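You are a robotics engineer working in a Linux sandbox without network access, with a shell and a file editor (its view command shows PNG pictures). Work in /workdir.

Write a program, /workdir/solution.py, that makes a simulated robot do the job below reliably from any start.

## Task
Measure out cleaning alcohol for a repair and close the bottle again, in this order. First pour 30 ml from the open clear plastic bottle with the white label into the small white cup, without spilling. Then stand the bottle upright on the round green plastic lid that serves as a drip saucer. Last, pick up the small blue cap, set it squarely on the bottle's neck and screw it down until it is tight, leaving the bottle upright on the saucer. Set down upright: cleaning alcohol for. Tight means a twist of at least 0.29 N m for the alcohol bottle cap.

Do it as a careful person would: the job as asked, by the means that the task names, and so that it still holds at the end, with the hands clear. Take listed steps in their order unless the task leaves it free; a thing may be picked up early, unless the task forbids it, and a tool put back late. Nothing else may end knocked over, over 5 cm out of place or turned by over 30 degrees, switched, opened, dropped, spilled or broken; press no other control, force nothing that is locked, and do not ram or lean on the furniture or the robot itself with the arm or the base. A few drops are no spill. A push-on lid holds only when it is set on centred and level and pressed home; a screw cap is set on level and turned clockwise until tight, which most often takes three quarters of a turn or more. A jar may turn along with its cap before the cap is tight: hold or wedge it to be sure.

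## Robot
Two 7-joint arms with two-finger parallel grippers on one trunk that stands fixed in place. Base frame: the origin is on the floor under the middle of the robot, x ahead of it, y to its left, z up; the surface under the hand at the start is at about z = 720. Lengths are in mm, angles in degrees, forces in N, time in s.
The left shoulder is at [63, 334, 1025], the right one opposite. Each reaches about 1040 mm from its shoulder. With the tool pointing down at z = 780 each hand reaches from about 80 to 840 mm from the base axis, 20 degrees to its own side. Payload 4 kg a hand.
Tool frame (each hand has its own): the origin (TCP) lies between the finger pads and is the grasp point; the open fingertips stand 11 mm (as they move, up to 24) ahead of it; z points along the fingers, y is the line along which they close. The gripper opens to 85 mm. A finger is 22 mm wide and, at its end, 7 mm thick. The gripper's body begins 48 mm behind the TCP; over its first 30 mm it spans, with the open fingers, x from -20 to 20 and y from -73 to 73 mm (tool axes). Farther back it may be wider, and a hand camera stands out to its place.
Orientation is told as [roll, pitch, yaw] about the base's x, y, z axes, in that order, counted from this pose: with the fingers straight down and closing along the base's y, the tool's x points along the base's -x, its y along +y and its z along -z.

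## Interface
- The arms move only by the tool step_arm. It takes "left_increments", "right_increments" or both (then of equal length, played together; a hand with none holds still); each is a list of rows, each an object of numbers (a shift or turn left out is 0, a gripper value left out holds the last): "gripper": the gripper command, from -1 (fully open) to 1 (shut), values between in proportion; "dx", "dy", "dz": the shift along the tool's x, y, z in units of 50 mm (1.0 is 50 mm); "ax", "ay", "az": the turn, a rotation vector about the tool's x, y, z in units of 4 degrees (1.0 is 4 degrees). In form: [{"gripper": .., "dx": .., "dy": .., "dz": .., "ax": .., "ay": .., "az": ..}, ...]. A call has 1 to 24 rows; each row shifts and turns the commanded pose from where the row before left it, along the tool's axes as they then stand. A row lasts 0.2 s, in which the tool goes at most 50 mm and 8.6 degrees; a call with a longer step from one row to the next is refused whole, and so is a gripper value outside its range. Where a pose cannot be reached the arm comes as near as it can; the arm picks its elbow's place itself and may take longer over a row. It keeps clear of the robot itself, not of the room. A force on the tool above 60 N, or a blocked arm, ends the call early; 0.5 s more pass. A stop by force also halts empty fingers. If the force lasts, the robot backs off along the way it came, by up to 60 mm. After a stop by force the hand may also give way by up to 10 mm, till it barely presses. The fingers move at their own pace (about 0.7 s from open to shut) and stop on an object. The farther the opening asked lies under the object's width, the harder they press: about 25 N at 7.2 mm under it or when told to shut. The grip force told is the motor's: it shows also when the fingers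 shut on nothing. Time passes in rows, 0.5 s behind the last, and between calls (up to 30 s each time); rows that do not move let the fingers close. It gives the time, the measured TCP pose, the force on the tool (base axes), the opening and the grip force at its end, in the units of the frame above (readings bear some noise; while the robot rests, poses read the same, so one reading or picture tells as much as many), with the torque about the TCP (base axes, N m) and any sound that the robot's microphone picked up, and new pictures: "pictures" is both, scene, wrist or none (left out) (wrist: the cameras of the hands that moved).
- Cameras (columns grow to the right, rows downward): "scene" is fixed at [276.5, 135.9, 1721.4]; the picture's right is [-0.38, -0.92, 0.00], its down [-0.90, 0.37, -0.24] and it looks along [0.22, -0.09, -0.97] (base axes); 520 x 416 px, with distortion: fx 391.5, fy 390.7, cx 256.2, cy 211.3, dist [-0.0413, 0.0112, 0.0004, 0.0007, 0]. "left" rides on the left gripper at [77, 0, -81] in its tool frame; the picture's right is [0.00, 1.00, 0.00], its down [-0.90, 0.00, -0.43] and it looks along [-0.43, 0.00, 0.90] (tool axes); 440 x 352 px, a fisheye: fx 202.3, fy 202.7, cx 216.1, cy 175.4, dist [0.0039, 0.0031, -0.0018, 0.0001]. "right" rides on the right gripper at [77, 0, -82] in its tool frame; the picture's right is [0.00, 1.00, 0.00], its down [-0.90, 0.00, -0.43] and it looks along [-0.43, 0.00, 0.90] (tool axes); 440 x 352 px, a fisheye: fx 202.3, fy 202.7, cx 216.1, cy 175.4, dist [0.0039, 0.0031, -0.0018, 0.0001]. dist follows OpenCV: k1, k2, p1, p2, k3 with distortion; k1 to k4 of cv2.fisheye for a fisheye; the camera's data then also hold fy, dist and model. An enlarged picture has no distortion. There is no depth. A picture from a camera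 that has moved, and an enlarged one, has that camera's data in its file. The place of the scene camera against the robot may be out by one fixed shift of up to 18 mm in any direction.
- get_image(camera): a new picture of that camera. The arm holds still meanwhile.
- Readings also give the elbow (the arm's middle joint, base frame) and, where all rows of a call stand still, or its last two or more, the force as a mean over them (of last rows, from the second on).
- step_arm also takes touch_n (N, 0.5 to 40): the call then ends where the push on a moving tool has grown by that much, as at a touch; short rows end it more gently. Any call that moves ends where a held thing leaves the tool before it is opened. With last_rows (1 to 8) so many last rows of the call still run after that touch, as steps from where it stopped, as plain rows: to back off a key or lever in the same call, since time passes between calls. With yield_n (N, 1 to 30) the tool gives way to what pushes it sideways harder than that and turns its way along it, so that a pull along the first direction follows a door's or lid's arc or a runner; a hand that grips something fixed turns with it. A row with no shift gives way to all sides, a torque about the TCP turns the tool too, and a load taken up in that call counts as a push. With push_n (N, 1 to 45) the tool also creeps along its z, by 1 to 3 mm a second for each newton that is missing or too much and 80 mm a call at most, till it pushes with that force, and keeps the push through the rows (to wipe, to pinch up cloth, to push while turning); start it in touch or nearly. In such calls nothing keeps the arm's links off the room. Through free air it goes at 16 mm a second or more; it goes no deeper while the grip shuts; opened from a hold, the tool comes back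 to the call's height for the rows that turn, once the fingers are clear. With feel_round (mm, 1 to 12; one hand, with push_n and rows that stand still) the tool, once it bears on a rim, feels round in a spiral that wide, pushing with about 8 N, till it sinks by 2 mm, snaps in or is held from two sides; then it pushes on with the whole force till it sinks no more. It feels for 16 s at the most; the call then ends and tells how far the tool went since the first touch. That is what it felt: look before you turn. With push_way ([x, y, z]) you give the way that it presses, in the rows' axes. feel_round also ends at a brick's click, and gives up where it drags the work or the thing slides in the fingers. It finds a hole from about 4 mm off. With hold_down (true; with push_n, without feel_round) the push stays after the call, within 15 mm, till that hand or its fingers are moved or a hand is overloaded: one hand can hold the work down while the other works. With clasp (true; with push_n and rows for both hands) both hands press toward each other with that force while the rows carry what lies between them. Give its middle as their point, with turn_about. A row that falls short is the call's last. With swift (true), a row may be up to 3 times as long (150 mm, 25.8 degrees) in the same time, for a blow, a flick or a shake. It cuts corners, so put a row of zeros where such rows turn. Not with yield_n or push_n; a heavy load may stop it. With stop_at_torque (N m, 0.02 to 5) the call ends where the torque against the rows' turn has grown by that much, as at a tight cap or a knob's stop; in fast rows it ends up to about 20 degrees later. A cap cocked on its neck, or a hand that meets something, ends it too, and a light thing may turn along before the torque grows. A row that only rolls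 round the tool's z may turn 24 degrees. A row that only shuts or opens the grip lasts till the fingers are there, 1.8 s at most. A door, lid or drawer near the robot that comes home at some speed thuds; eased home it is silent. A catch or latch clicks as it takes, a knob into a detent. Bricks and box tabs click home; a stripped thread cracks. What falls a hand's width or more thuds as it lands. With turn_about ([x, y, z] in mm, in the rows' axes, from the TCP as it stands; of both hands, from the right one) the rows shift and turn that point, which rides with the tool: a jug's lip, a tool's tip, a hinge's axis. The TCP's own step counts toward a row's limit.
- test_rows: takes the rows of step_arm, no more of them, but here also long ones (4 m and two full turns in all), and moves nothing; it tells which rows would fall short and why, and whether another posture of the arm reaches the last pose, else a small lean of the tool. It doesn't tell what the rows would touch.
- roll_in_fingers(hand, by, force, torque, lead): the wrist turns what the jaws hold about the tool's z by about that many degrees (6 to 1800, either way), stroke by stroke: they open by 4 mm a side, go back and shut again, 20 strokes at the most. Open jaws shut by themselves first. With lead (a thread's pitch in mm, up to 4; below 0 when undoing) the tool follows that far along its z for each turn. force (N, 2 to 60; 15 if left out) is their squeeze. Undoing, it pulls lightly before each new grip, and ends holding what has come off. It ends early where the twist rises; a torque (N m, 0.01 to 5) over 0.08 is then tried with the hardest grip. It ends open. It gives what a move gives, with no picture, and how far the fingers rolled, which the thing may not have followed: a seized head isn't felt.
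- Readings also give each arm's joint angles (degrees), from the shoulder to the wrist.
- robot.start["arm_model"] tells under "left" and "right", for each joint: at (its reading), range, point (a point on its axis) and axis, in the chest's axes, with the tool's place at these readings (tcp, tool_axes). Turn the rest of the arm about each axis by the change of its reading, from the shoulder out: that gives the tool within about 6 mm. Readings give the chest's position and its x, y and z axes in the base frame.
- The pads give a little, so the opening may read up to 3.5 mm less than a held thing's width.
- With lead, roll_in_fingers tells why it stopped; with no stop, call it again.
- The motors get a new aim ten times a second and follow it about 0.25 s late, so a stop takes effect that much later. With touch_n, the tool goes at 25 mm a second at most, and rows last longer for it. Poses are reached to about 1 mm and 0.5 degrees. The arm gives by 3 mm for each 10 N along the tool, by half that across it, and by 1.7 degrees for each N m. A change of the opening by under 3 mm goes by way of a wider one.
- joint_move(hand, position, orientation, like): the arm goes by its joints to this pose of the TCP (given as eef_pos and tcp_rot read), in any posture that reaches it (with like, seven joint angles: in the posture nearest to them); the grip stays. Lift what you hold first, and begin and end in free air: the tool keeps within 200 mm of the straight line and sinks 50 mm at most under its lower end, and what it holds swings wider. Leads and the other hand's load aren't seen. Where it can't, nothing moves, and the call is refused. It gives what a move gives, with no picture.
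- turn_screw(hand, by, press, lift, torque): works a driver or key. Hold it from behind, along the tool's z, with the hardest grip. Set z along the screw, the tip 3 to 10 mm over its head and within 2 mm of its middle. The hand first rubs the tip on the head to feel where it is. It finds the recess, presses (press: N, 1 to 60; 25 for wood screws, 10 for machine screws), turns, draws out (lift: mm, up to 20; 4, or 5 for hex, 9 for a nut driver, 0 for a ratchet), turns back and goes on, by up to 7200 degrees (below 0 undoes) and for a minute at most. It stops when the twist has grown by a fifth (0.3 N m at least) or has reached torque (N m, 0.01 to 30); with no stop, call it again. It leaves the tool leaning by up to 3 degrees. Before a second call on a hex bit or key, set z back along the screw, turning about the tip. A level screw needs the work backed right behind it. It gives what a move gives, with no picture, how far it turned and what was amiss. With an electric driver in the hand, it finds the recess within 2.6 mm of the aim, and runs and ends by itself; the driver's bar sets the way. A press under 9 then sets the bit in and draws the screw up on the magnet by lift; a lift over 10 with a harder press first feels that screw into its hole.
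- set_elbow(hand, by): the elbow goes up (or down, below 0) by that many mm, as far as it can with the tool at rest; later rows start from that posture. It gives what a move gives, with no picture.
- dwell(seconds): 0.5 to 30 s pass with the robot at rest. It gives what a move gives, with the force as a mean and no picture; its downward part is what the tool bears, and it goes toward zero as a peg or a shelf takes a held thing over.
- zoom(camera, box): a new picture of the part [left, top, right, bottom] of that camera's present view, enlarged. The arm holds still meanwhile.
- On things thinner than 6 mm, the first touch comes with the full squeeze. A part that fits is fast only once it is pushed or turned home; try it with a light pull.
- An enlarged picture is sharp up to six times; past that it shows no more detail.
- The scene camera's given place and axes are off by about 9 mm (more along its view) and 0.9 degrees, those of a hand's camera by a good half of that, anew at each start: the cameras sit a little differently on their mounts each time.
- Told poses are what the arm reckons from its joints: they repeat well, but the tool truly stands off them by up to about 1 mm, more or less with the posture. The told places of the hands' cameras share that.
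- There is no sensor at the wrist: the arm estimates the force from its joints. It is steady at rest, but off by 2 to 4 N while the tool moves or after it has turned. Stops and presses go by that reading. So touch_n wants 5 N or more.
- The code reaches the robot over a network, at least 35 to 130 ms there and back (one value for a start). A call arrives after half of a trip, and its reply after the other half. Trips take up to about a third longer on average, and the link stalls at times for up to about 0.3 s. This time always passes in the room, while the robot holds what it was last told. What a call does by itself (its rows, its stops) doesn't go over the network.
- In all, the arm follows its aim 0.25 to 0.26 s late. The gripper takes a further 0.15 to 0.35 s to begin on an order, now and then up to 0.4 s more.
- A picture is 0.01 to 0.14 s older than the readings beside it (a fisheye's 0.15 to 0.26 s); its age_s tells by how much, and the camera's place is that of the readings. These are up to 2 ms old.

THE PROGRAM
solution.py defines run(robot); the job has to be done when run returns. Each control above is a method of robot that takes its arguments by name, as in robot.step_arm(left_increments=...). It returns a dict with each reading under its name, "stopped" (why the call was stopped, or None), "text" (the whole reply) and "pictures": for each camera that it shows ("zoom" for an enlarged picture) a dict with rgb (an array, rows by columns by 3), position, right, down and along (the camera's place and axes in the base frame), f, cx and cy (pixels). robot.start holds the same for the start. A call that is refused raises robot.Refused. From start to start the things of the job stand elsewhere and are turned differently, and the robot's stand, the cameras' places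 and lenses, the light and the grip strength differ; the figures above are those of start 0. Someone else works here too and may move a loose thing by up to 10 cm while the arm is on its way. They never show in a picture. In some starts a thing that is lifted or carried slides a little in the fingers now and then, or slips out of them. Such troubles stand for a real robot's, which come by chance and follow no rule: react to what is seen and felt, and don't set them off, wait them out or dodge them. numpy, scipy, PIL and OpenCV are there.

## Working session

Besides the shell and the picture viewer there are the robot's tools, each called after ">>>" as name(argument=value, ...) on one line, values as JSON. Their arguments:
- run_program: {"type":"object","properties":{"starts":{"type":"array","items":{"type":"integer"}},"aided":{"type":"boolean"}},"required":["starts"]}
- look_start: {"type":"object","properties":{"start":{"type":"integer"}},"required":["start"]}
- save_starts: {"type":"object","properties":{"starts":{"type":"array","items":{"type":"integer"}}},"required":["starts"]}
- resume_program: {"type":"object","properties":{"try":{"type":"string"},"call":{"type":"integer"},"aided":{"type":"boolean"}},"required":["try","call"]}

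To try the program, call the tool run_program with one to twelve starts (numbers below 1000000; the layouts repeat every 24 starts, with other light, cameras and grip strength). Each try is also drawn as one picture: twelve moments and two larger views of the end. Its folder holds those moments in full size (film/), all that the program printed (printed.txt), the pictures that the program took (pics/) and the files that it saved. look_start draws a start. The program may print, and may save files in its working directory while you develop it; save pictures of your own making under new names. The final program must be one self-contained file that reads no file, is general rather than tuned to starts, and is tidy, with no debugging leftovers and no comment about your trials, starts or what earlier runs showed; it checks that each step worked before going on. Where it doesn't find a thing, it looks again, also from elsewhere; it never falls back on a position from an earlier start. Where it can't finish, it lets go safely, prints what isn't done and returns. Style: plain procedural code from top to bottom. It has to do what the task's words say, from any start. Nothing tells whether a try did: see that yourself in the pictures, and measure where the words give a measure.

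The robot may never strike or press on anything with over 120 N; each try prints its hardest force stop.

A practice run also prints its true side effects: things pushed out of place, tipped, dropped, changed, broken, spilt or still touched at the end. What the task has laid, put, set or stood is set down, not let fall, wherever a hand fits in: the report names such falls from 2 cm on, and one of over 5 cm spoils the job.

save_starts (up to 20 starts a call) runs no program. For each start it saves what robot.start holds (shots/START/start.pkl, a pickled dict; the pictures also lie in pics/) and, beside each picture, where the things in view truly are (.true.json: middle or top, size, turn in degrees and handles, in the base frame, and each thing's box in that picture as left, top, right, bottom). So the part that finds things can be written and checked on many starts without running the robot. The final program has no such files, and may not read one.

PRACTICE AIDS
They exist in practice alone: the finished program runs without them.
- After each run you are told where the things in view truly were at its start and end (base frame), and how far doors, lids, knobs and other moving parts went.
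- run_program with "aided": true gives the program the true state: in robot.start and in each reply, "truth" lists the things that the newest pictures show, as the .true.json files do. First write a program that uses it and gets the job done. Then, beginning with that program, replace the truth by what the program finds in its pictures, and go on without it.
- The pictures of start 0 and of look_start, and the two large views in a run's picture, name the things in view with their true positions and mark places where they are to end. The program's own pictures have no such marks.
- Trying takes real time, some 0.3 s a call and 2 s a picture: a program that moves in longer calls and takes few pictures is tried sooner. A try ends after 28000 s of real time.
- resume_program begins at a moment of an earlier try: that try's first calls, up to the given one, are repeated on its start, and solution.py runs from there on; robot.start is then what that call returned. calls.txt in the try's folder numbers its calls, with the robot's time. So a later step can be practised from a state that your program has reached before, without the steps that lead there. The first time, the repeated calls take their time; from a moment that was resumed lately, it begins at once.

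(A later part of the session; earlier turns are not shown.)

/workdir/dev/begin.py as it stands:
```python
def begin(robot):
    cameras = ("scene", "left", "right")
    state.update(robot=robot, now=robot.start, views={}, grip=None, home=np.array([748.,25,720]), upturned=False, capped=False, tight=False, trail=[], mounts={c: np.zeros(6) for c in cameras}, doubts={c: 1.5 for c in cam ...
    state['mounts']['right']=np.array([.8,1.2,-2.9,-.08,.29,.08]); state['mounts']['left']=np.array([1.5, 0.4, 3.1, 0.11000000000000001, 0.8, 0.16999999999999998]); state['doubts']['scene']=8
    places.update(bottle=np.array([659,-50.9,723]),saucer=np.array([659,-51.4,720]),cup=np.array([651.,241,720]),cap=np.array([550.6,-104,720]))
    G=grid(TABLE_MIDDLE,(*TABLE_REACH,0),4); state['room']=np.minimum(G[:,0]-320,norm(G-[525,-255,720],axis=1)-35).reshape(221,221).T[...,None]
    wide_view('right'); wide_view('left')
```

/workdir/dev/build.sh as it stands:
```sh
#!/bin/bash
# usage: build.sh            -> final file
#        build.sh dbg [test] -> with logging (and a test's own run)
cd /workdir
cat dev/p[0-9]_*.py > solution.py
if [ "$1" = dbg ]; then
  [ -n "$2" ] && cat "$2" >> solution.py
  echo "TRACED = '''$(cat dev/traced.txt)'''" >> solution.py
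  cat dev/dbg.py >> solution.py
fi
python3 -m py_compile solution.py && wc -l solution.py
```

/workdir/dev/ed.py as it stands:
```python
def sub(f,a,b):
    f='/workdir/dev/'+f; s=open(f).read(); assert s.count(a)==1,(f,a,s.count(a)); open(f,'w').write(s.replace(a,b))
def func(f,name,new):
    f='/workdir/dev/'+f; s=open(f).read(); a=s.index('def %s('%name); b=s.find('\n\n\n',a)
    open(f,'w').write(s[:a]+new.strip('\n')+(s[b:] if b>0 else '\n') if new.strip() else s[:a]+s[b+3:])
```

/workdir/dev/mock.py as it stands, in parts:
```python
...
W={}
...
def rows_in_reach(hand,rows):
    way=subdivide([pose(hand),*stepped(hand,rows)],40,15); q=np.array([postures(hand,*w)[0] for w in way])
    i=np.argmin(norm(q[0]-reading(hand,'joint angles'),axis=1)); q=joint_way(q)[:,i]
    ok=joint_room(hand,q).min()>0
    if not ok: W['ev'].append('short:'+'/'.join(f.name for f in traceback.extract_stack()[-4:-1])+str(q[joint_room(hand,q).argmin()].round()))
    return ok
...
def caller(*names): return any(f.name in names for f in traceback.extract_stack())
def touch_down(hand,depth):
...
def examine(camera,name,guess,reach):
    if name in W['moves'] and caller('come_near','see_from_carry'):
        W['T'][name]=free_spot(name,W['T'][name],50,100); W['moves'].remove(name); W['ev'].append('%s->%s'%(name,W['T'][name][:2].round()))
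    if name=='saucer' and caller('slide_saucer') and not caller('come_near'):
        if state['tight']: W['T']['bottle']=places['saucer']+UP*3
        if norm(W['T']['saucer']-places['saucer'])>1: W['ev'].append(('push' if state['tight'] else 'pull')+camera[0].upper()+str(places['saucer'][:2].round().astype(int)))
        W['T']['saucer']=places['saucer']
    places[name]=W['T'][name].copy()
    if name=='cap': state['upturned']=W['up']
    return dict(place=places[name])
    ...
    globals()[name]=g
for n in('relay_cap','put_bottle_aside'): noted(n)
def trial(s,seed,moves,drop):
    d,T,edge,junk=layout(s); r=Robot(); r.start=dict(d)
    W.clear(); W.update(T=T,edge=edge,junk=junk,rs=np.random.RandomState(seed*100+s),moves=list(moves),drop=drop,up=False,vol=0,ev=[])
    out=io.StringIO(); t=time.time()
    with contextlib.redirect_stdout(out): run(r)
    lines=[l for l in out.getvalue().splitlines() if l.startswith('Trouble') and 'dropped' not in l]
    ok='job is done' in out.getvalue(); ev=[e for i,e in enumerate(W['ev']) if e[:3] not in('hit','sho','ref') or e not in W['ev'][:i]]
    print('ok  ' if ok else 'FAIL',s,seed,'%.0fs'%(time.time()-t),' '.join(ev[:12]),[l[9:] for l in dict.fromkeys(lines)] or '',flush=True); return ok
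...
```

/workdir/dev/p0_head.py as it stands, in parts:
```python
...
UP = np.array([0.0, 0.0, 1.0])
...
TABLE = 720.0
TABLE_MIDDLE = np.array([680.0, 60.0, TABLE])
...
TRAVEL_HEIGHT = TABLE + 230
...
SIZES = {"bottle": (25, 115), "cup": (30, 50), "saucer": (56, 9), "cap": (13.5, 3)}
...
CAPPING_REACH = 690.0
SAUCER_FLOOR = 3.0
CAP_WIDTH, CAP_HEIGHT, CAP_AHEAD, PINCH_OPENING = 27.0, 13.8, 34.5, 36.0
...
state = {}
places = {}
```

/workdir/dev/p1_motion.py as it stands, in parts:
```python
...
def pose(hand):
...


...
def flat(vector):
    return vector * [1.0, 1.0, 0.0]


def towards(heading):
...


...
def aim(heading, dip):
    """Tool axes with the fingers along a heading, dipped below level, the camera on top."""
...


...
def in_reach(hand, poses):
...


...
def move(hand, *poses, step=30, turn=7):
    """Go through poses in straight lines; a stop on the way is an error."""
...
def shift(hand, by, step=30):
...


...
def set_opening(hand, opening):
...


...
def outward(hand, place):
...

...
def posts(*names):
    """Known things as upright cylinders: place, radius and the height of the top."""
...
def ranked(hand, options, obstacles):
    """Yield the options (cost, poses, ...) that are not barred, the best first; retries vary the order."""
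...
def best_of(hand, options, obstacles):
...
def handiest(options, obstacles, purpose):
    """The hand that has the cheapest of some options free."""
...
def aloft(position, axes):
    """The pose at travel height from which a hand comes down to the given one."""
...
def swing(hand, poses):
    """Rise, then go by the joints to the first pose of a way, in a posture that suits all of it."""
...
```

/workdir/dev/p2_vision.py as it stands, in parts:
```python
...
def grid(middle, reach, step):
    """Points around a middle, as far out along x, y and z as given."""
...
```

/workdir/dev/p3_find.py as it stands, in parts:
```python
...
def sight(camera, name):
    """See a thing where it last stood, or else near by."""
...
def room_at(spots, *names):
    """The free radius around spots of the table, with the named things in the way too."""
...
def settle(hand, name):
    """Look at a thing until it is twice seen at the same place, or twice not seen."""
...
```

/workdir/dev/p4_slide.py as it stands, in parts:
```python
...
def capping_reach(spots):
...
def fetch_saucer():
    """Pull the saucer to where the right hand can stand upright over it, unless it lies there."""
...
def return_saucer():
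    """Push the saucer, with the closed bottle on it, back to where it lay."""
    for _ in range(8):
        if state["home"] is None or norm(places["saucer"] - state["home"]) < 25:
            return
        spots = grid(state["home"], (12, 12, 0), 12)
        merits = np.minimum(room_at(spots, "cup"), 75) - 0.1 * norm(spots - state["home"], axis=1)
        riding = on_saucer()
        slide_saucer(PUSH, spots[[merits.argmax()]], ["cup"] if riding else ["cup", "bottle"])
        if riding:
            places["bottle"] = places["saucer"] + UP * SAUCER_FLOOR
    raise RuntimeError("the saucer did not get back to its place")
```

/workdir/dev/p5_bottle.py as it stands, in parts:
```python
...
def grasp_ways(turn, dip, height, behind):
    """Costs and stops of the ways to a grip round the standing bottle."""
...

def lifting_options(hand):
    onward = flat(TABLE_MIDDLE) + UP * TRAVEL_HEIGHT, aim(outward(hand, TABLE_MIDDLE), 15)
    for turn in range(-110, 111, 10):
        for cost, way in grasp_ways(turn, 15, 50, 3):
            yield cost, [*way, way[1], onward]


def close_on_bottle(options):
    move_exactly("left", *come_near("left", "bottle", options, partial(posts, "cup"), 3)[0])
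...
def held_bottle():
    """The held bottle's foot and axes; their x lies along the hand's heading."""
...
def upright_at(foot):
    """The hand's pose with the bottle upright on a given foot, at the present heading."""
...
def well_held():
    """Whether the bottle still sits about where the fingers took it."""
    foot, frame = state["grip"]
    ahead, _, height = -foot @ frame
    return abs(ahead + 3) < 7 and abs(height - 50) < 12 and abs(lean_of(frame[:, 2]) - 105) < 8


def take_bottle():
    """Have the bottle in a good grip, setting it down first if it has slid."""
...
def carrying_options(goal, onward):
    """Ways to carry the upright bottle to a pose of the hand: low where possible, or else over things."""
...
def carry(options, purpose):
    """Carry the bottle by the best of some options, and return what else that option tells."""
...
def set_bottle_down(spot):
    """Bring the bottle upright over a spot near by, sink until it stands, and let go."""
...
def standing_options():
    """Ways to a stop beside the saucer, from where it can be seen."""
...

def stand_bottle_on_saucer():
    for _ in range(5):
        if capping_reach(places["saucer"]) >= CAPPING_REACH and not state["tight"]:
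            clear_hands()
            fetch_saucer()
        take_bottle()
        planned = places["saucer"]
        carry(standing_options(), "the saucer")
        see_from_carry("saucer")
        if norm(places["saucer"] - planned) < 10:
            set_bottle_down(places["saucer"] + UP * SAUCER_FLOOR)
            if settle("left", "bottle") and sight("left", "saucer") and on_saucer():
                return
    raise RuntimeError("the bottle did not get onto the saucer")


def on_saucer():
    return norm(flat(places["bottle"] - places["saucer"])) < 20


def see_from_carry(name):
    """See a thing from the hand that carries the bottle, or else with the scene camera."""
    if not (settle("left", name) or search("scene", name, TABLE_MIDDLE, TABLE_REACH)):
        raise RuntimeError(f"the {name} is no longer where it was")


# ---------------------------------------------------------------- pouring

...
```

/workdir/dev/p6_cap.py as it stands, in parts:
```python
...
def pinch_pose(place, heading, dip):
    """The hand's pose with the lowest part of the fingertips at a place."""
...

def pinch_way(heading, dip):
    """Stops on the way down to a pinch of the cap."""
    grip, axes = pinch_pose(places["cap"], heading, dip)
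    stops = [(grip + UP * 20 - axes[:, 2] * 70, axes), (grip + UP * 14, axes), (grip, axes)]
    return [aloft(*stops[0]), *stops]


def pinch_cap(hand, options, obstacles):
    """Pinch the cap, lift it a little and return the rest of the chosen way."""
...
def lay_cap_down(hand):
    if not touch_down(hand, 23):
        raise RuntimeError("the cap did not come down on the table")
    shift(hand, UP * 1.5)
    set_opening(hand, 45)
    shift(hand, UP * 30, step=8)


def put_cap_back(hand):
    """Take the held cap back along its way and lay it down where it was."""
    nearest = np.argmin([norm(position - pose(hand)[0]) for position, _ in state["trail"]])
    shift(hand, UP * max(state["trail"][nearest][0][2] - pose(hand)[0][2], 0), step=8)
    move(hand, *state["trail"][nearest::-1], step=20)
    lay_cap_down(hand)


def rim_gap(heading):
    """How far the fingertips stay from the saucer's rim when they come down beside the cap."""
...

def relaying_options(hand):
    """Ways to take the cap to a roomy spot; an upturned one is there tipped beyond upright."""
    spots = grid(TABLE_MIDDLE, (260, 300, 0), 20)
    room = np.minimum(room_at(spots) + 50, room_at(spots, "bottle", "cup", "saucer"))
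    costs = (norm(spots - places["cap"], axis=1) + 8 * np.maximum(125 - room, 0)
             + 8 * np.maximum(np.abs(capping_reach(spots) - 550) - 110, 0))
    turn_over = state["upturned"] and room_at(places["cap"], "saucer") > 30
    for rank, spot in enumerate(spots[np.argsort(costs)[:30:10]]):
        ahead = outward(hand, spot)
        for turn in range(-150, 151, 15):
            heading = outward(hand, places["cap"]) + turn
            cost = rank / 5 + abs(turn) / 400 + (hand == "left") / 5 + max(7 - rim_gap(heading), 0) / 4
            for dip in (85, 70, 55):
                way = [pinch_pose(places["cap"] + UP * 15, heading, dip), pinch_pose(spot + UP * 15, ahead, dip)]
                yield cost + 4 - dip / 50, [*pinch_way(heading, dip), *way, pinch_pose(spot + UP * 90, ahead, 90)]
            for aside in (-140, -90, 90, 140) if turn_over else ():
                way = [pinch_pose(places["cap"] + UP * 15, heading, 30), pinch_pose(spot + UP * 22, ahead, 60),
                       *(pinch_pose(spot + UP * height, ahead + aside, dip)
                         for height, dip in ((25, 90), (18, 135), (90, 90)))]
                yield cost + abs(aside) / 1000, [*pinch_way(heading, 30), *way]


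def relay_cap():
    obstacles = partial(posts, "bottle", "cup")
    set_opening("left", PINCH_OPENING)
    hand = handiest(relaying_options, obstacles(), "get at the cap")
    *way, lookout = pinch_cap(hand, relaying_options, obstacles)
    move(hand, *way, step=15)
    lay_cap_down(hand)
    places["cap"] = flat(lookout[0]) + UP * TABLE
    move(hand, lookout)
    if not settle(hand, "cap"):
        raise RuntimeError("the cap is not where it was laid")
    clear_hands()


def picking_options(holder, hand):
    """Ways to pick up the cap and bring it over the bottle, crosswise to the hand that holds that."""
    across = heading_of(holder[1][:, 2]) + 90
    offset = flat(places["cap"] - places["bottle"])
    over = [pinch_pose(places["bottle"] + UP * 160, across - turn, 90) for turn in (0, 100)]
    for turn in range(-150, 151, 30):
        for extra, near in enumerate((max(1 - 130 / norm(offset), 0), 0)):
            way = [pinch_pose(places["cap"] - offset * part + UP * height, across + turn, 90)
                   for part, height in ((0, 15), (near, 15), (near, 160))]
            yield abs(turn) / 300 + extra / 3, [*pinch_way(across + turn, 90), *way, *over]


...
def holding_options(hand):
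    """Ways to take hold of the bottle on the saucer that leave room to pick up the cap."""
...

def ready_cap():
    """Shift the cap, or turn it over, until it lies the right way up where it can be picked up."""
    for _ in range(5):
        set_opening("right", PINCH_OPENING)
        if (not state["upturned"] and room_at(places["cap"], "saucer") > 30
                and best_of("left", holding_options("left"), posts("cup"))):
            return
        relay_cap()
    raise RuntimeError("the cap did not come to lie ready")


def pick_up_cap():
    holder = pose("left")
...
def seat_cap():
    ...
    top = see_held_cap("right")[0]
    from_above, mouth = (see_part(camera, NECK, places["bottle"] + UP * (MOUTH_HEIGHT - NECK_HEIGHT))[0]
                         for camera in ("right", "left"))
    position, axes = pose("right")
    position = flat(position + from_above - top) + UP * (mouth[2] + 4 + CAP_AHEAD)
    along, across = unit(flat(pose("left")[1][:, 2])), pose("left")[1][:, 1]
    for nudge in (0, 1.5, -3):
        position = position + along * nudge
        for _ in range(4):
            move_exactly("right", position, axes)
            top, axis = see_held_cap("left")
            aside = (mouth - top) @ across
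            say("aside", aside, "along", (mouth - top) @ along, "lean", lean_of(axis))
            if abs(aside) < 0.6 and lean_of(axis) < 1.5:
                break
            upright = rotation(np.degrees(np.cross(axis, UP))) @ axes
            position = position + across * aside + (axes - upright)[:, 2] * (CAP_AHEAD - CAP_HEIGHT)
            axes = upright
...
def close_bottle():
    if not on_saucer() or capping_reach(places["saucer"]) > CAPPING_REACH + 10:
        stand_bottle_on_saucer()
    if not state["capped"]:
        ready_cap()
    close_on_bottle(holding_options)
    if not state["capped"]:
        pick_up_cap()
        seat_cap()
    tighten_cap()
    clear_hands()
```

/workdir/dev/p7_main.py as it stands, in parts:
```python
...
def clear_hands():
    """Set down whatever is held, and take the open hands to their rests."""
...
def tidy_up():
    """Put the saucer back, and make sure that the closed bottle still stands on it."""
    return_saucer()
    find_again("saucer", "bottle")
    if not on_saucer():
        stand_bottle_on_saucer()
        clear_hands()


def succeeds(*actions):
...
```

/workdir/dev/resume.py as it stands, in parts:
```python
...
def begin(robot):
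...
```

```bash
cd /workdir; cat > /tmp/e.py <<'E'
exec(open('/workdir/dev/ed.py').read())
func('p5_bottle.py','lifting_options','''
def lifting_options(hand):
    onward = flat(TABLE_MIDDLE) + UP * TRAVEL_HEIGHT, aim(outward(hand, TABLE_MIDDLE), 15)
    for turn in range(-110, 111, 10):
        for extra, height in enumerate((50, 62)):
            for cost, way in grasp_ways(turn, 15, height, 3):
                yield cost + extra, [*way, way[1], onward]
''')
sub('p5_bottle.py','abs(ahead + 3) < 7 and abs(height - 50) < 12 and','abs(ahead + 3) < 7 and 38 < height < 65 and')
func('p5_bottle.py','put_bottle_aside','''
def put_bottle_aside(leftward=0):
    wanted = flat(held_bottle()[0]) + [0, leftward, TABLE]
    spots = grid(wanted, (120, 120, 0), 30)
    options = [(cost + norm(spot - wanted) / 100, way, spot)
               for spot in spots[room_at(spots, "cup", "saucer", "cap") > 50]
               for cost, way in carrying_options(upright_at(spot + UP * 18), [])]
    set_bottle_down(*carry(options, "a free spot"))
''')
func('p5_bottle.py','stand_bottle_on_saucer','''
def stand_bottle_on_saucer():
    """Have the bottle standing on the saucer, and within reach as long as it is to be capped."""
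    for _ in range(6):
        if capping_reach(places["saucer"]) > CAPPING_REACH + 5 and not state["tight"]:
            free_saucer()
            fetch_saucer()
        if on_saucer() and not state["grip"]:
            return
        take_bottle()
        planned = places["saucer"]
        carry(standing_options(), "the saucer")
        see_from_carry("saucer")
        if norm(places["saucer"] - planned) < 10:
            set_bottle_down(places["saucer"] + UP * SAUCER_FLOOR)
            if not (settle("left", "bottle") and sight("left", "saucer")):
                raise RuntimeError("the bottle is not seen standing on the saucer")
    raise RuntimeError("the bottle did not get onto the saucer")


def free_saucer():
    """Stand the bottle on the table, on the side away from the cap if it comes off the saucer."""
    if on_saucer() and not state["grip"]:
        take_bottle()
        put_bottle_aside(170 if places["cap"][1] < places["saucer"][1] + 70 else -170)
    clear_hands()
''')
func('p6_cap.py','pinch_way','''
def pinch_way(place, heading, dip):
    """Stops on the way down to a pinch of the cap."""
    grip, axes = pinch_pose(place, heading, dip)
    stops = [(grip + UP * 20 - axes[:, 2] * 70, axes), (grip + UP * 14, axes), (grip, axes)]
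    return [aloft(*stops[0]), *stops, (grip + UP * 15, axes)]
''')
func('p6_cap.py','rim_gap','''
def rim_gap(place, heading):
    """How far the fingertips stay from the saucer's rim when they come down around a place."""
    tips = place + grid(np.zeros(3), (10, 25, 0), 5) @ aim(heading, 90).T
    return np.abs(norm(flat(tips - places["saucer"]), axis=1) - 55).min()


def spots_for_cap():
    """A few roomy spots near the cap, well within the right hand's reach and on its side of the saucer."""
    spots = grid(TABLE_MIDDLE, (260, 400, 0), 20)
    room = np.minimum(room_at(spots) + 50, room_at(spots, "bottle", "cup", "saucer"))
    away = norm(spots - places["cap"], axis=1)
    lacks = [125 - room, 50 - away, np.abs(capping_reach(spots) - 550) - 100,
             (spots[:, 1] - places["saucer"][1] + 60) / 5]
    return spots[np.argsort(away + 8 * np.maximum(lacks, 0).sum(axis=0))[:30:10]]
''')
func('p6_cap.py','relaying_options','''
def relaying_options(hand):
    """Ways to take the cap to a roomy spot; an upturned one is there tipped beyond upright."""
    turn_over = state["upturned"] and not cap_at_saucer()
    for rank, spot in enumerate(spots_for_cap()):
        ahead = outward(hand, spot)
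        for turn in range(-165, 166, 15):
            heading = outward(hand, places["cap"]) + turn
            cost = rank / 5 + abs(turn) / 400 + (hand == "left") / 5
            for dip, offset in ((90, 0), (90, 6), (90, -6), (80, 0), (65, 0), (45, 0), (30, 0)):
                place = places["cap"] + towards(heading) * offset
                way = [pinch_pose(spot + UP * 15, ahead, dip), pinch_pose(spot + UP * 90, ahead, 90)]
                extra = 4 - dip / 50 + abs(offset) / 15 + max(7 - rim_gap(place, heading), 0) / 3
                yield cost + extra, pinch_way(place, heading, dip) + way
            for aside in (-140, -90, 90, 140) if turn_over else ():
                way = [pinch_pose(spot + UP * 22, ahead, 60), *(pinch_pose(spot + UP * height, ahead + aside, dip)
                                                               for height, dip in ((25, 90), (18, 135), (90, 90)))]
                yield cost + abs(aside) / 1000, pinch_way(places["cap"], heading, 30) + way


def cap_at_saucer():
    return norm(flat(places["cap"] - places["saucer"])) < SIZES["saucer"][0] + 30
''')
func('p6_cap.py','relay_cap','''
def relay_cap():
    obstacles = partial(posts, "bottle", "cup")
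    clear_hands()
    if cap_at_saucer() or not any(best_of(hand, relaying_options(hand), obstacles()) for hand in ("right", "left")):
        free_saucer()
    for hand in ("right", "left"):
        set_opening(hand, PINCH_OPENING)
    hand = handiest(relaying_options, obstacles(), "get at the cap")
    *way, lookout = pinch_cap(hand, relaying_options, obstacles)
    move(hand, *way, step=15)
    lay_cap_down(hand)
    places["cap"] = flat(lookout[0]) + UP * TABLE
    move(hand, lookout)
    if not settle(hand, "cap"):
        raise RuntimeError("the cap is not where it was laid")
    clear_hands()
''')
sub('p6_cap.py','''            way = [pinch_pose(places["cap"] - offset * part + UP * height, across + turn, 90)
                   for part, height in ((0, 15), (near, 15), (near, 160))]
            yield abs(turn) / 300 + extra / 3, [*pinch_way(across + turn, 90), *way, *over]''',
'''            way = [pinch_pose(places["cap"] - offset * near + UP * height, across + turn, 90) for height in (15, 160)]
            yield abs(turn) / 300 + extra / 3, pinch_way(places["cap"], across + turn, 90) + way + over''')
func('p6_cap.py','ready_cap','''
def ready_cap():
    """Shift the cap, or turn it over, until it lies the right way up where it can be picked up."""
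    for _ in range(5):
        if not state["upturned"] and not cap_at_saucer():
            stand_bottle_on_saucer()
            set_opening("right", PINCH_OPENING)
            if best_of("left", holding_options("left"), posts("cup")):
                return
        relay_cap()
    raise RuntimeError("the cap did not come to lie ready")
''')
sub('p6_cap.py','''    if not on_saucer() or capping_reach(places["saucer"]) > CAPPING_REACH + 10:
        stand_bottle_on_saucer()
    if not state["capped"]:
        ready_cap()
''','''    if not state["capped"]:
        ready_cap()
    stand_bottle_on_saucer()
''')
sub('p7_main.py','''    if not on_saucer():
        stand_bottle_on_saucer()
        clear_hands()
''','''    stand_bottle_on_saucer()
    clear_hands()
''')
sub('p4_slide.py','''    for _ in range(4):
        if capping''','''    for _ in range(8):
        if capping''')
sub('mock.py',"if not ok: W['ev']","if not ok and not caller('in_reach'): W['ev']")
sub('mock.py',"def trial(","ATTEMPTS=5\ndef trial(")
E
python3 /tmp/e.py; (OMP_NUM_THREADS=1 timeout 560 python3 dev/mock.py drop "[1]" > /tmp/m1.txt &  OMP_NUM_THREADS=1 timeout 560 python3 dev/mock.py drop "[2]" > /tmp/m2.txt; wait); cat /tmp/m1.txt /tmp/m2.txt | sed 's/pu[ls][lh][LR]\[[^]]*\]/./g' | cut -c1-220
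```

```text
ok   0 1 9s . drop[-19. -35.] relay put . 
ok   1 1 25s . drop[104. -32.]U relay relay . 
FAIL 2 1 11s . drop[-32.  24.]U relay put relay short:g/relay_cap/move[  23.   68.    0.   63. -223.  -75.  133.] short:clear_hands/put_cap_back/move[  44.   54.    0.   74. -180.  -52.   90.] ['the left arm cannot follo
ok   3 1 7s drop[ 38. -71.] relay put 
ok   4 1 22s . drop[67. 66.] relay . . 
ok   5 1 10s . drop[-20.  36.] relay put . 
ok   6 1 17s . relay drop[ -43. -117.] . . . 
ok   7 1 12s drop[135.  -8.]U relay 
ok   8 1 9s . . . drop[-82.  -5.]U relay put relay . 
ok   9 1 11s . relay drop[-85. -97.] . . 
ok   10 1 9s . drop[ 15. -36.] relay put . 
ok   11 1 6s . drop[28. 27.] relay put . 
ok   12 1 8s . drop[-10. -38.] relay put . 
FAIL 13 1 19s drop[-65.  44.]U relay put relay short:g/relay_cap/move[ 46.  53.   0.  77. 178. -48. -94.] relay short:g/relay_cap/move[  48.   53.    0.   77. -178.  -48.   94.] relay relay ['the left arm cannot follow i
FAIL 14 1 27s drop[128. 130.]U relay short:g/relay_cap/move[  10.   50.    0.   94.  201.  -11. -215.] relay short:g/relay_cap/move[   9.   49.    0.   96.  199.   -6. -206.] relay short:g/relay_cap/move[   9.   49.    0
ok   15 1 10s drop[-27. 102.] relay 
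ok   16 1 10s . drop[-97. -51.] . 
ok   17 1 4s drop[148. -10.] 
ok   18 1 9s . drop[29. 25.]U relay put relay short:g/relay_cap/move[  21.   55.    0.   72. -188.  -53.   98.] relay . ['the right arm cannot follow its way']
FAIL 19 1 28s . drop[100. 176.]U relay short:g/relay_cap/move[  21.   66.    0.   66. -223.  -73.  134.] relay short:g/relay_cap/move[  17.   64.    0.   73. -224.  -71.  138.] relay short:g/relay_cap/move[  24.   66.   
ok   20 1 7s . drop[-40.  -3.] relay put . 
ok   21 1 3s drop[  56. -211.] 
ok   22 1 10s . drop[-25. -82.] relay put . 
ok   23 1 7s . drop[ -27. -113.] . 
ok   0 2 14s . drop[ -7. 142.] relay . 
ok   1 2 11s . drop[-41.  -8.] relay put . 
FAIL 2 2 12s . drop[-14. -37.]U relay put relay short:g/relay_cap/move[  23.   68.    0.   63. -223.  -75.  133.] short:clear_hands/put_cap_back/move[  44.   54.    0.   74. -180.  -52.   90.] ['the left arm cannot follo
FAIL 3 2 8s drop[-20. -35.]U relay put relay short:g/relay_cap/move[  -7.   65.    0.   70. -224.  -72.  136.] short:clear_hands/put_cap_back/move[  16.   51.    0.   81. -180.  -48.   90.] ['the right arm cannot follow 
ok   4 2 10s . drop[-54. -80.] . . 
FAIL 5 2 17s . drop[52. 80.]U relay put short:g/relay_cap/move[  69.   69.    0.   58.  223.  -77. -130.] short:clear_hands/put_cap_back/move[ 48.  56.   0.  70. 180. -54. -90.] ['the right arm cannot follow its way']
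ok   6 2 24s . relay drop[107.  -1.] relay put . . . 
ok   7 2 11s drop[ 109. -154.] 
ok   8 2 5s . . . drop[106.  42.] . 
ok   9 2 19s . relay drop[ 67. -68.] relay put . . 
ok   10 2 10s . drop[-197.   40.] . 
ok   11 2 13s . drop[ 95. 103.] relay . 
ok   12 2 19s . drop[20. 34.]U relay put relay short:g/relay_cap/move[   3.   54.    0.   75. -188.  -52.   99.] relay short:g/relay_cap/move[  8.  56.   0.  70. 188. -55. -98.] relay . ['the right arm cannot follow its 
ok   13 2 5s drop[ 36. -20.] relay put 
ok   14 2 7s drop[ 62. -76.]U relay 
FAIL 15 2 13s drop[130.  56.]U relay short:g/relay_cap/move[   7.   57.    0.   69.  189.  -44. -247.] relay relay short:g/relay_cap/move[  54.   69.    0.   59.  223.  -76. -131.] short:clear_hands/put_cap_back/move[ 33
ok   16 2 9s . drop[-36.  21.] relay put . 
ok   17 2 7s drop[88.  4.] 
ok   18 2 8s . drop[ 75. -34.]U relay put relay short:g/relay_cap/move[  21.   55.    0.   72. -188.  -53.   98.] relay . ['the right arm cannot follow its way']
ok   19 2 15s . drop[90. 11.] relay put . 
FAIL 20 2 22s . drop[-28.  29.]U relay put relay short:g/relay_cap/move[  56.   61.    0.   62.  197.  -46. -270.] relay relay short:g/relay_cap/move[  56.   62.    0.   59.  195.  -49. -275.] relay short:g/relay_cap/mov
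ok   21 2 5s drop[26. 30.] relay put 
ok   22 2 18s . drop[ 32. 133.] relay . 
ok   23 2 6s . drop[ -31. -152.] . 
```

```bash
cd /workdir; cat > /tmp/e.py <<'E'
exec(open('/workdir/dev/ed.py').read())
sub('p6_cap.py','''                way = [pinch_pose(spot + UP * 22, ahead, 60), *(pinch_pose(spot + UP * height, ahead + aside, dip)
                                                               for height, dip in ((25, 90), (18, 135), (90, 90)))]
''','''                way = [pinch_pose(spot + UP * height, ahead + spin, dip) for height, spin, dip in
                       ((15, 0, 30), (25, 0, 90), (25, aside, 90), (18, aside, 135), (90, aside, 90))]
''')
func('p6_cap.py','put_cap_back','''
def put_cap_back(hand):
    """Lay the held cap down where it is, or, if it has been raised, back where it was."""
    if pose(hand)[0][2] > TABLE + 55:
        nearest = np.argmin([norm(position - pose(hand)[0]) for position, _ in state["trail"]])
        shift(hand, UP * max(state["trail"][nearest][0][2] - pose(hand)[0][2], 0), step=8)
        move(hand, *state["trail"][nearest::-1], step=20)
    lay_cap_down(hand)
''')
sub('p6_cap.py','touch_down(hand, 23)','touch_down(hand, 36)')
func('p3_find.py','come_near','''
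def set_out(hand, options, obstacles, name):
    """Go to the beginning of the best way that the arm can follow from there, and return that way."""
    for _, way in islice(ranked(hand, options, obstacles), 6):
        swing(hand, way)
        if in_reach(hand, way[1:]):
            return way
    raise RuntimeError(f"the {hand} arm has no free way to the {name}")


def come_near(hand, name, options, obstacles, looks):
    """Follow the best way to a thing through its first stops, looking at each; return the rest of it."""
    for _ in range(5):
        planned = places[name]
        way = set_out(hand, options(hand), obstacles(), name)
        for count, (position, axes) in enumerate(way[1:looks + 1], 1):
            move(hand, (position + places[name] - planned, axes), step=20)
            found = settle(hand, name)
            if not found or norm(places[name] - planned) > 10:
                move(hand, *way[:count][::-1])
                break
        else:
            return [(position + places[name] - planned, axes) for position, axes in way[looks:]]
        if not found:
            break
    raise RuntimeError(f"the {name} could not be seen from near by")
''')
E
python3 /tmp/e.py; (OMP_NUM_THREADS=1 timeout 560 python3 dev/mock.py drop "[1]" "[1,2,7,8,13,14,18,19]" > /tmp/m1.txt &  OMP_NUM_THREADS=1 timeout 560 python3 dev/mock.py drop "[2]" "[2,3,5,12,14,15,18,20]" > /tmp/m2.txt; wait); cat /tmp/m1.txt /tmp/m2.txt | sed 's/pu[ls][lh][LR]\[[^]]*\]/./g' | cut -c1-220; cat dev/traced.txt; cat dev/resume.py; cat dev/t6.py
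```

```text
ok   1 1 25s . drop[104. -32.]U relay relay . 
ok   2 1 18s . drop[-32.  24.]U relay put relay . 
ok   7 1 13s drop[135.  -8.]U relay 
ok   8 1 9s . . . drop[-82.  -5.]U relay put relay . 
ok   13 1 12s drop[-65.  44.]U relay put relay 
ok   14 1 12s drop[128. 130.]U relay 
ok   18 1 11s . drop[29. 25.]U relay put relay . 
ok   19 1 21s . drop[100. 176.]U relay . 
ok   2 2 19s . drop[-14. -37.]U relay put relay . 
ok   3 2 14s drop[-20. -35.]U relay put relay 
ok   5 2 25s . drop[52. 80.]U relay put . 
ok   12 2 14s . drop[20. 34.]U relay put relay . 
ok   14 2 9s drop[ 62. -76.]U relay 
ok   15 2 11s drop[130.  56.]U relay 
ok   18 2 11s . drop[ 75. -34.]U relay put relay . 
ok   20 2 14s . drop[-28.  29.]U relay put relay . 
survey search take_bottle carry come_near find_again slide_saucer cup_volume trickle put_bottle_aside set_bottle_down stand_bottle_on_saucer close_bottle relay_cap ready_cap pick_up_cap seat_cap tighten_cap return_saucer clear_hands
# usage: resume.py rundir call  -> writes dev/begin.py with the program's state at that call
import sys,pickle,base64,zlib
S=pickle.load(open(sys.argv[1]+'/states.pkl','rb')); n=int(sys.argv[2])
st,pl=S['at'][n]; st=dict(st,room=S['room'])
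b=base64.b85encode(zlib.compress(pickle.dumps((st,pl)))).decode()
open('/workdir/dev/begin.py','w').write('''

def begin(robot):
    import pickle, zlib, base64
    st, pl = pickle.loads(zlib.decompress(base64.b85decode(%r)))
    state.update(st, robot=robot, now=robot.start, views={}); places.update(pl)
    for c in ("left", "right", "scene"): wide_view(c)
'''%b)
print({k:v for k,v in st.items() if k not in('room','trail')},pl)

def run(robot):
    cameras = ("scene", "left", "right")
    state.update(robot=robot, now=robot.start, views={}, grip=None, home=None, trail=[], upturned=False, capped=False, tight=False,
                 mounts=dict.fromkeys(cameras, np.zeros(6)), doubts=dict.fromkeys(cameras, 8.0))
    look_around()
    for i in range(4):
        state['upturned'] = True
        if not succeeds(relay_cap): clear_hands(); find_again('cap')
        say('RESULT', state['upturned'], TRUE['cap'], TRUE['cap_'])
```

```bash
cd /workdir; echo " free_saucer set_out" >> dev/traced.txt; cat > dev/tail.py <<'E'


def run(robot):
    begin(robot); state["retry"] = 0
    afresh = [clear_hands, partial(find_again, "saucer", "bottle", "cup", "cap")]
    for step in STEPS:
        for retry in range(4):
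            state["retry"] = retry
            if succeeds(*afresh if retry else [], globals()[step]): break
        else:
            print("Not done", step); return
E
python3 dev/resume.py runs/028_start11 302; (cat dev/begin.py; echo 'STEPS=["close_bottle","tidy_up"]'; cat dev/tail.py) > /tmp/t.py; dev/build.sh dbg /tmp/t.py
```

```text
{'grip': None, 'home': array([832.65916592, 221.83512359, 720.        ]), 'upturned': np.False_, 'capped': np.False_, 'tight': False, 'mounts': {'scene': array([0., 0., 0., 0., 0., 0.]), 'left': array([ 8.4007878 ,  0.39185209, -2.60568342,  0.43594652,  0.07241399,
        0.30753072]), 'right': array([ 1.34215391,  0.53787582, 12.56370807, -0.0396347 , -0.24777298,
       -0.11486218])}, 'doubts': {'scene': 8.0, 'left': 1.5, 'right': 1.5}} {'bottle': array([606.90385643,  49.18171111, 723.        ]), 'cup': array([529.32291821, 370.67545831, 720.        ]), 'cap': array([644.43258171,  47.6066306 , 723.        ]), 'saucer': array([607.77861896,  49.95293643, 720.        ])}
1575 solution.py
```

>>> resume_program(try="028_start11", call=302, aided=true)

```text
start 11: the program ran to its end; ended at 704 s after 332 calls; force stops 0; side effects: dish was pushed out of place; alcohol is still touched; picture: runs/030_start11/film.png
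truly, at the start (base frame, mm): cleaning alcohol bottle middle [527.0, 172.0, 777.0], turned -117.0 degrees; parts washing cup middle [529.0, 371.0, 745.0], turned 24.0 degrees; green plastic lid middle [833.0, 223.0, 724.0], turned -102.0 degrees; alcohol bottle cap middle [686.0, -100.0, 721.0], turned 90.0 degrees; glass fuse middle [636.0, -250.0, 723.0], turned 100.0 degrees; blackened fuse middle [686.0, -250.0, 723.0], turned 100.0 degrees; dusting brush middle [498.0, -365.0, 724.0], turned 10.0 degrees
truly, at the end (base frame, mm): cleaning alcohol bottle middle [608.0, 60.0, 780.0], turned 10.0 degrees; parts washing cup middle [529.0, 371.0, 745.0], turned 24.0 degrees; green plastic lid middle [608.0, 60.0, 724.0], turned -111.0 degrees; alcohol bottle cap middle [618.0, -44.0, 721.0], turned 128.0 degrees; glass fuse middle [636.0, -250.0, 723.0], turned 100.0 degrees; blackened fuse middle [686.0, -250.0, 723.0], turned 100.0 degrees; dusting brush middle [498.0, -365.0, 724.0], turned 10.0 degrees; grey 9 V battery middle [528.0, -450.0, 728.0], turned -180.0 degrees
truly, parts that move: spares drawer slides from 0 (shut) to 280 (open) mm: 0 at the start, 0 to 0 on the way, 0 at the end; tool drawer slides from 0 (shut) to 280 (open) mm: 0 at the start, 0 to 0 on the way, 0 at the end
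Trouble: stopped in row 4 (right hand): the held thing left the tool; the commanded pose is now the measured one
Trouble: stopped in row 4 (right hand): the held thing left the tool; the commanded pose is now the measured one
Trouble: stopped in row 17 (right hand): the held thing left the tool; the commanded pose is now the measured one
Trouble: stopped in row 4 (right hand): the held thing left the tool; the commanded pose is now the measured one
Not done close_bottle
```

```bash
cd /workdir; grep -v "fit ucap\|>> search\|stopped in row.*force on the tool\|fit cup" runs/030_start11/log.txt | awk '!/fit (saucer|bottle|cap) .* d=[3-9][0-9][0-9] /' | cut -c1-150 | head -120
```

```text
[3 338s] >> close_bottle
[3 338s] >> ready_cap
[3 338s] >> relay_cap
[3 338s] >> clear_hands
[3 338s] >> free_saucer
[3 338s] >> take_bottle
[3 338s] >> come_near left bottle 3
[3 338s] >> set_out left bottle
[8 347s]   fit bottle 0.65 [607.7  49.4 723.9] d=290 from guess [0.8 0.2] ERR [ 1.7 -0.6  0.9]
[10 348s]   fit bottle 0.65 [606.5  48.3 721.7] d=292 from guess [-1.2 -1.1] ERR [ 0.5 -1.7 -1.3]
[12 350s]   fit bottle 0.65 [606.4  49.3 723.2] d=290 from guess [-0.1  1.1] ERR [ 0.4 -0.7  0.2]
[15 352s]   fit bottle 0.63 [606.5  48.5 721.4] d=196 from guess [ 0.2 -0.8] ERR [ 0.5 -1.5 -1.6]
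[17 353s]   fit bottle 0.62 [606.4  48.9 721.9] d=196 from guess [-0.1  0.4] ERR [ 0.4 -1.1 -1.1]
[20 354s]   fit bottle 0.57 [606.4  47.7 720.9] d=161 from guess [ 0.  -1.2] ERR [ 0.4 -2.3 -2.1]
[22 356s]   fit bottle 0.57 [606.6  49.7 722.1] d=160 from guess [0.1 2. ] ERR [ 0.6 -0.3 -0.9]
[24 357s]   fit bottle 0.58 [606.6  49.5 721.5] d=160 from guess [ 0.1 -0.2] ERR [ 0.6 -0.5 -1.5]
[29 362s]   held 0.66 slid [ 1.2  0.2 -1.5] swung [-0.1 -0.9  0. ] tcp in thing [-3.2 -0.2 51.4]
[29 362s] >> put_bottle_aside 170
[29 362s] >> carry a free spot
[35 367s]   held 0.60 slid [-0.   0.1 -0.1] swung [-0.1  0.  -0. ] tcp in thing [-3.2 -0.2 51.5]
[35 367s] >> set_bottle_down [606.5 218.3 720. ]
[38 368s]   held 0.61 slid [ 0.1 -0.  -0. ] swung [-0.1 -0.  -0. ] tcp in thing [-3.2 -0.  51.5]
[43 373s]   held 0.63 slid [ 0.4 -0.2  0.1] swung [-0.2 -0.   0. ] tcp in thing [-3.6  0.1 51.4]
[47 379s] >> clear_hands
[53 392s] >> come_near right cap 2
[53 392s] >> set_out right cap
[58 398s]   fit cap 0.99 [644.3  50.5 722.1] d=193 from guess [-0.2  2.9] ERR [ 0.3  2.5 -0.9]
[60 400s]   fit cap 0.98 [643.7  49.3 723. ] d=193 from guess [-0.6 -1.2] ERR [-0.3  1.3 -0. ]
[62 401s]   fit cap 0.98 [643.6  49.3 722.6] d=193 from guess [-0.1 -0. ] ERR [-0.4  1.3 -0.4]
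[65 403s]   fit cap 0.98 [644.6  50.  723.3] d=123 from guess [1.  0.7] ERR [0.6 2.  0.3]
[67 404s]   fit cap 0.98 [644.2  49.4 722.8] d=124 from guess [-0.4 -0.6] ERR [ 0.2  1.4 -0.2]
[71 410s] touch [ 0.5  0.6 -0.2]
[72 413s] pinched [1.3 0.3 0.7] 27.5 17.5
[74 414s] stopped: step_arm stopped in row 4 (right hand): the held thing left the tool; the commanded pose is now the measured one
[74 414s] >> clear_hands
[80 425s] >> find_again saucer bottle cup cap
[87 436s] >> close_bottle
[87 436s] >> ready_cap
[87 436s] >> relay_cap
[87 436s] >> clear_hands
[87 436s] >> free_saucer
[87 436s] >> clear_hands
[89 439s] >> come_near right cap 2
[89 439s] >> set_out right cap
[94 446s]   fit cap 0.98 [642.4  55.6 722.9] d=195 from guess [-2.3  3.8] ERR [-0.6  2.6 -0.1]
[96 447s]   fit cap 0.98 [643.2  53.5 723.5] d=193 from guess [ 0.8 -2.1] ERR [0.2 0.5 0.5]
[98 449s]   fit cap 0.98 [643.2  53.5 723.3] d=193 from guess [-0. -0.] ERR [0.2 0.5 0.3]
[101 451s]   fit cap 0.98 [645.   54.1 722.7] d=123 from guess [1.8 0.6] ERR [ 2.   1.1 -0.3]
[103 452s]   fit cap 0.98 [644.   53.7 723.1] d=124 from guess [-1.  -0.4] ERR [1.  0.7 0.1]
[107 457s] touch [ 0.3  0.9 -0.2]
[108 461s] pinched [1.6 0.8 0.5] 27.5 19.2
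[110 462s] stopped: step_arm stopped in row 4 (right hand): the held thing left the tool; the commanded pose is now the measured one
[110 462s] >> clear_hands
[116 473s] >> find_again saucer bottle cup cap
[123 484s] >> close_bottle
[123 484s] >> ready_cap
[123 484s] >> relay_cap
[123 484s] >> clear_hands
[123 484s] >> free_saucer
[123 484s] >> clear_hands
[125 488s] >> come_near right cap 2
[125 488s] >> set_out right cap
[130 494s]   fit cap 0.98 [643.1  59.2 723.8] d=193 from guess [-1.8  2. ] ERR [-0.9  1.2  0.8]
[132 496s]   fit cap 0.98 [643.5  58.7 723. ] d=194 from guess [ 0.4 -0.5] ERR [-0.5  0.7  0. ]
[135 498s]   fit cap 0.98 [644.3  58.6 721.8] d=124 from guess [ 0.8 -0.1] ERR [ 0.3  0.6 -1.2]
[137 499s]   fit cap 0.98 [644.   58.5 723.2] d=123 from guess [-0.3 -0.1] ERR [0.  0.5 0.2]
[141 504s] touch [ 0.3  0.2 -0.4]
[142 508s] pinched [1.7 0.7 0.2] 27.9 21.2
[156 520s]   fit cap 0.99 [ 561.9 -115.9  720.1] d=193 from guess [2.7 2.8] ERR [-2.1  1.1  0.1]
[158 522s]   fit cap 0.99 [ 563.1 -115.7  719.5] d=193 from guess [1.2 0.1] ERR [-0.9  1.3 -0.5]
[158 522s] >> clear_hands
[164 531s] >> stand_bottle_on_saucer
[164 531s] >> take_bottle
[164 531s] >> come_near left bottle 3
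[164 531s] >> set_out left bottle
[169 539s]   fit bottle 0.68 [608.7 218.9 718.3] d=292 from guess [ 1.4 -0.3] ERR [ 2.7 -0.1 -1.7]
[171 540s]   fit bottle 0.68 [608.4 219.4 718.5] d=292 from guess [-0.2  0.6] ERR [ 2.4  0.4 -1.5]
[174 542s]   fit bottle 0.66 [608.  218.5 718. ] d=197 from guess [-0.4 -0.9] ERR [ 2.  -0.5 -2. ]
[176 544s]   fit bottle 0.66 [607.5 218.5 719. ] d=196 from guess [-0.6 -0.1] ERR [ 1.5 -0.5 -1. ]
[179 545s]   fit bottle 0.64 [607.9 218.2 718.5] d=161 from guess [ 0.4 -0.2] ERR [ 1.9 -0.8 -1.5]
[181 546s]   fit bottle 0.64 [607.3 218.2 718.5] d=161 from guess [-0.6  0. ] ERR [ 1.3 -0.8 -1.5]
[186 551s]   held 0.54 slid [ 1.6 -1.3 -1.5] swung [-0.3 -0.7 -0. ] tcp in thing [-3.9  1.1 52.1]
[186 551s] >> carry the saucer
[194 560s]   held 0.60 slid [0.9 0.3 0.3] swung [ 0.3 -0.3  0. ] tcp in thing [-4.5  0.  51.9]
[195 560s]   fit saucer 0.68 [608.2  58.3 719.2] d=233 from guess [-0.1  1.7] ERR [ 0.2 -1.7 -0.8]
[197 561s]   fit saucer 0.66 [608.   58.4 719. ] d=233 from guess [-0.2  0.1] ERR [ 0.  -1.6 -1. ]
[197 561s] >> set_bottle_down [608.   58.4 723. ]
[200 565s]   held 0.64 slid [-0.   0.3  0.2] swung [ 0.3 -0.   0. ] tcp in thing [-4.5 -0.1 51.6]
[205 570s]   held 0.66 slid [ 0.1 -0.1 -0. ] swung [ 0.3  0.  -0. ] tcp in thing [-4.6  0.4 51.7]
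[210 576s]   fit bottle 0.59 [607.2  59.6 723.2] d=272 from guess [-2.2  1.9] ERR [-0.8 -0.4  0.2]
[212 577s]   fit bottle 0.60 [607.5  59.8 723.4] d=271 from guess [0.3 0.1] ERR [-0.5 -0.2  0.4]
[213 577s]   fit saucer 0.74 [607.7  58.  718.9] d=276 from guess [-0.3 -0.4] ERR [-0.3 -2.  -1.1]
[214 580s] >> stand_bottle_on_saucer
[214 580s] >> come_near left bottle 3
[214 580s] >> set_out left bottle
[222 588s]   fit bottle 0.65 [608.7  60.1 722.2] d=297 from guess [1.2 0.3] ERR [ 0.7  0.1 -0.8]
[224 589s]   fit bottle 0.66 [608.2  59.2 722.5] d=297 from guess [-0.5 -0.9] ERR [ 0.2 -0.8 -0.5]
[227 591s]   fit bottle 0.65 [608.9  58.3 721.6] d=204 from guess [ 0.7 -0.9] ERR [ 0.9 -1.7 -1.4]
[229 592s]   fit bottle 0.67 [608.4  58.9 721.8] d=204 from guess [-0.5  0.7] ERR [ 0.4 -1.1 -1.2]
[232 594s]   fit bottle 0.65 [608.6  58.6 721.1] d=163 from guess [ 0.2 -0.3] ERR [ 0.6 -1.4 -1.9]
[234 595s]   fit bottle 0.63 [608.4  59.3 721.5] d=163 from guess [-0.3  0.7] ERR [ 0.4 -0.7 -1.5]
[238 599s] >> pick_up_cap
[238 599s] >> come_near right cap 2
[238 599s] >> set_out right cap
[243 604s]   fit cap 0.99 [ 563.8 -116.5  719.6] d=195 from guess [ 0.7 -0.7] ERR [-0.2  0.5 -0.4]
[245 605s]   fit cap 0.99 [ 563.2 -115.6  719.8] d=195 from guess [-0.6  0.9] ERR [-0.8  1.4 -0.2]
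[248 607s]   fit cap 0.98 [ 561.8 -114.9  719.5] d=127 from guess [-1.3  0.7] ERR [-2.2  2.1 -0.5]
[250 608s]   fit cap 0.98 [ 563.2 -115.3  719.3] d=127 from guess [ 1.4 -0.4] ERR [-0.8  1.7 -0.7]
[252 610s]   fit cap 0.98 [ 563.3 -115.3  719.4] d=127 from guess [0.1 0. ] ERR [-0.7  1.7 -0.6]
[258 616s] touch [ 0.1  0.5 -0.2]
[259 620s] pinched [1.5 1.2 0.7] 27.9 19.6
[263 625s] stopped: step_arm stopped in row 17 (right hand): the held thing left the tool; the commanded pose is now the measured one
[263 625s] >> clear_hands
[276 646s] >> find_again saucer bottle cup cap
[285 657s] >> close_bottle
[285 657s] >> ready_cap
[285 657s] >> stand_bottle_on_saucer
[286 659s] >> stand_bottle_on_saucer
[286 659s] >> come_near left bottle 3
[286 659s] >> set_out left bottle
```

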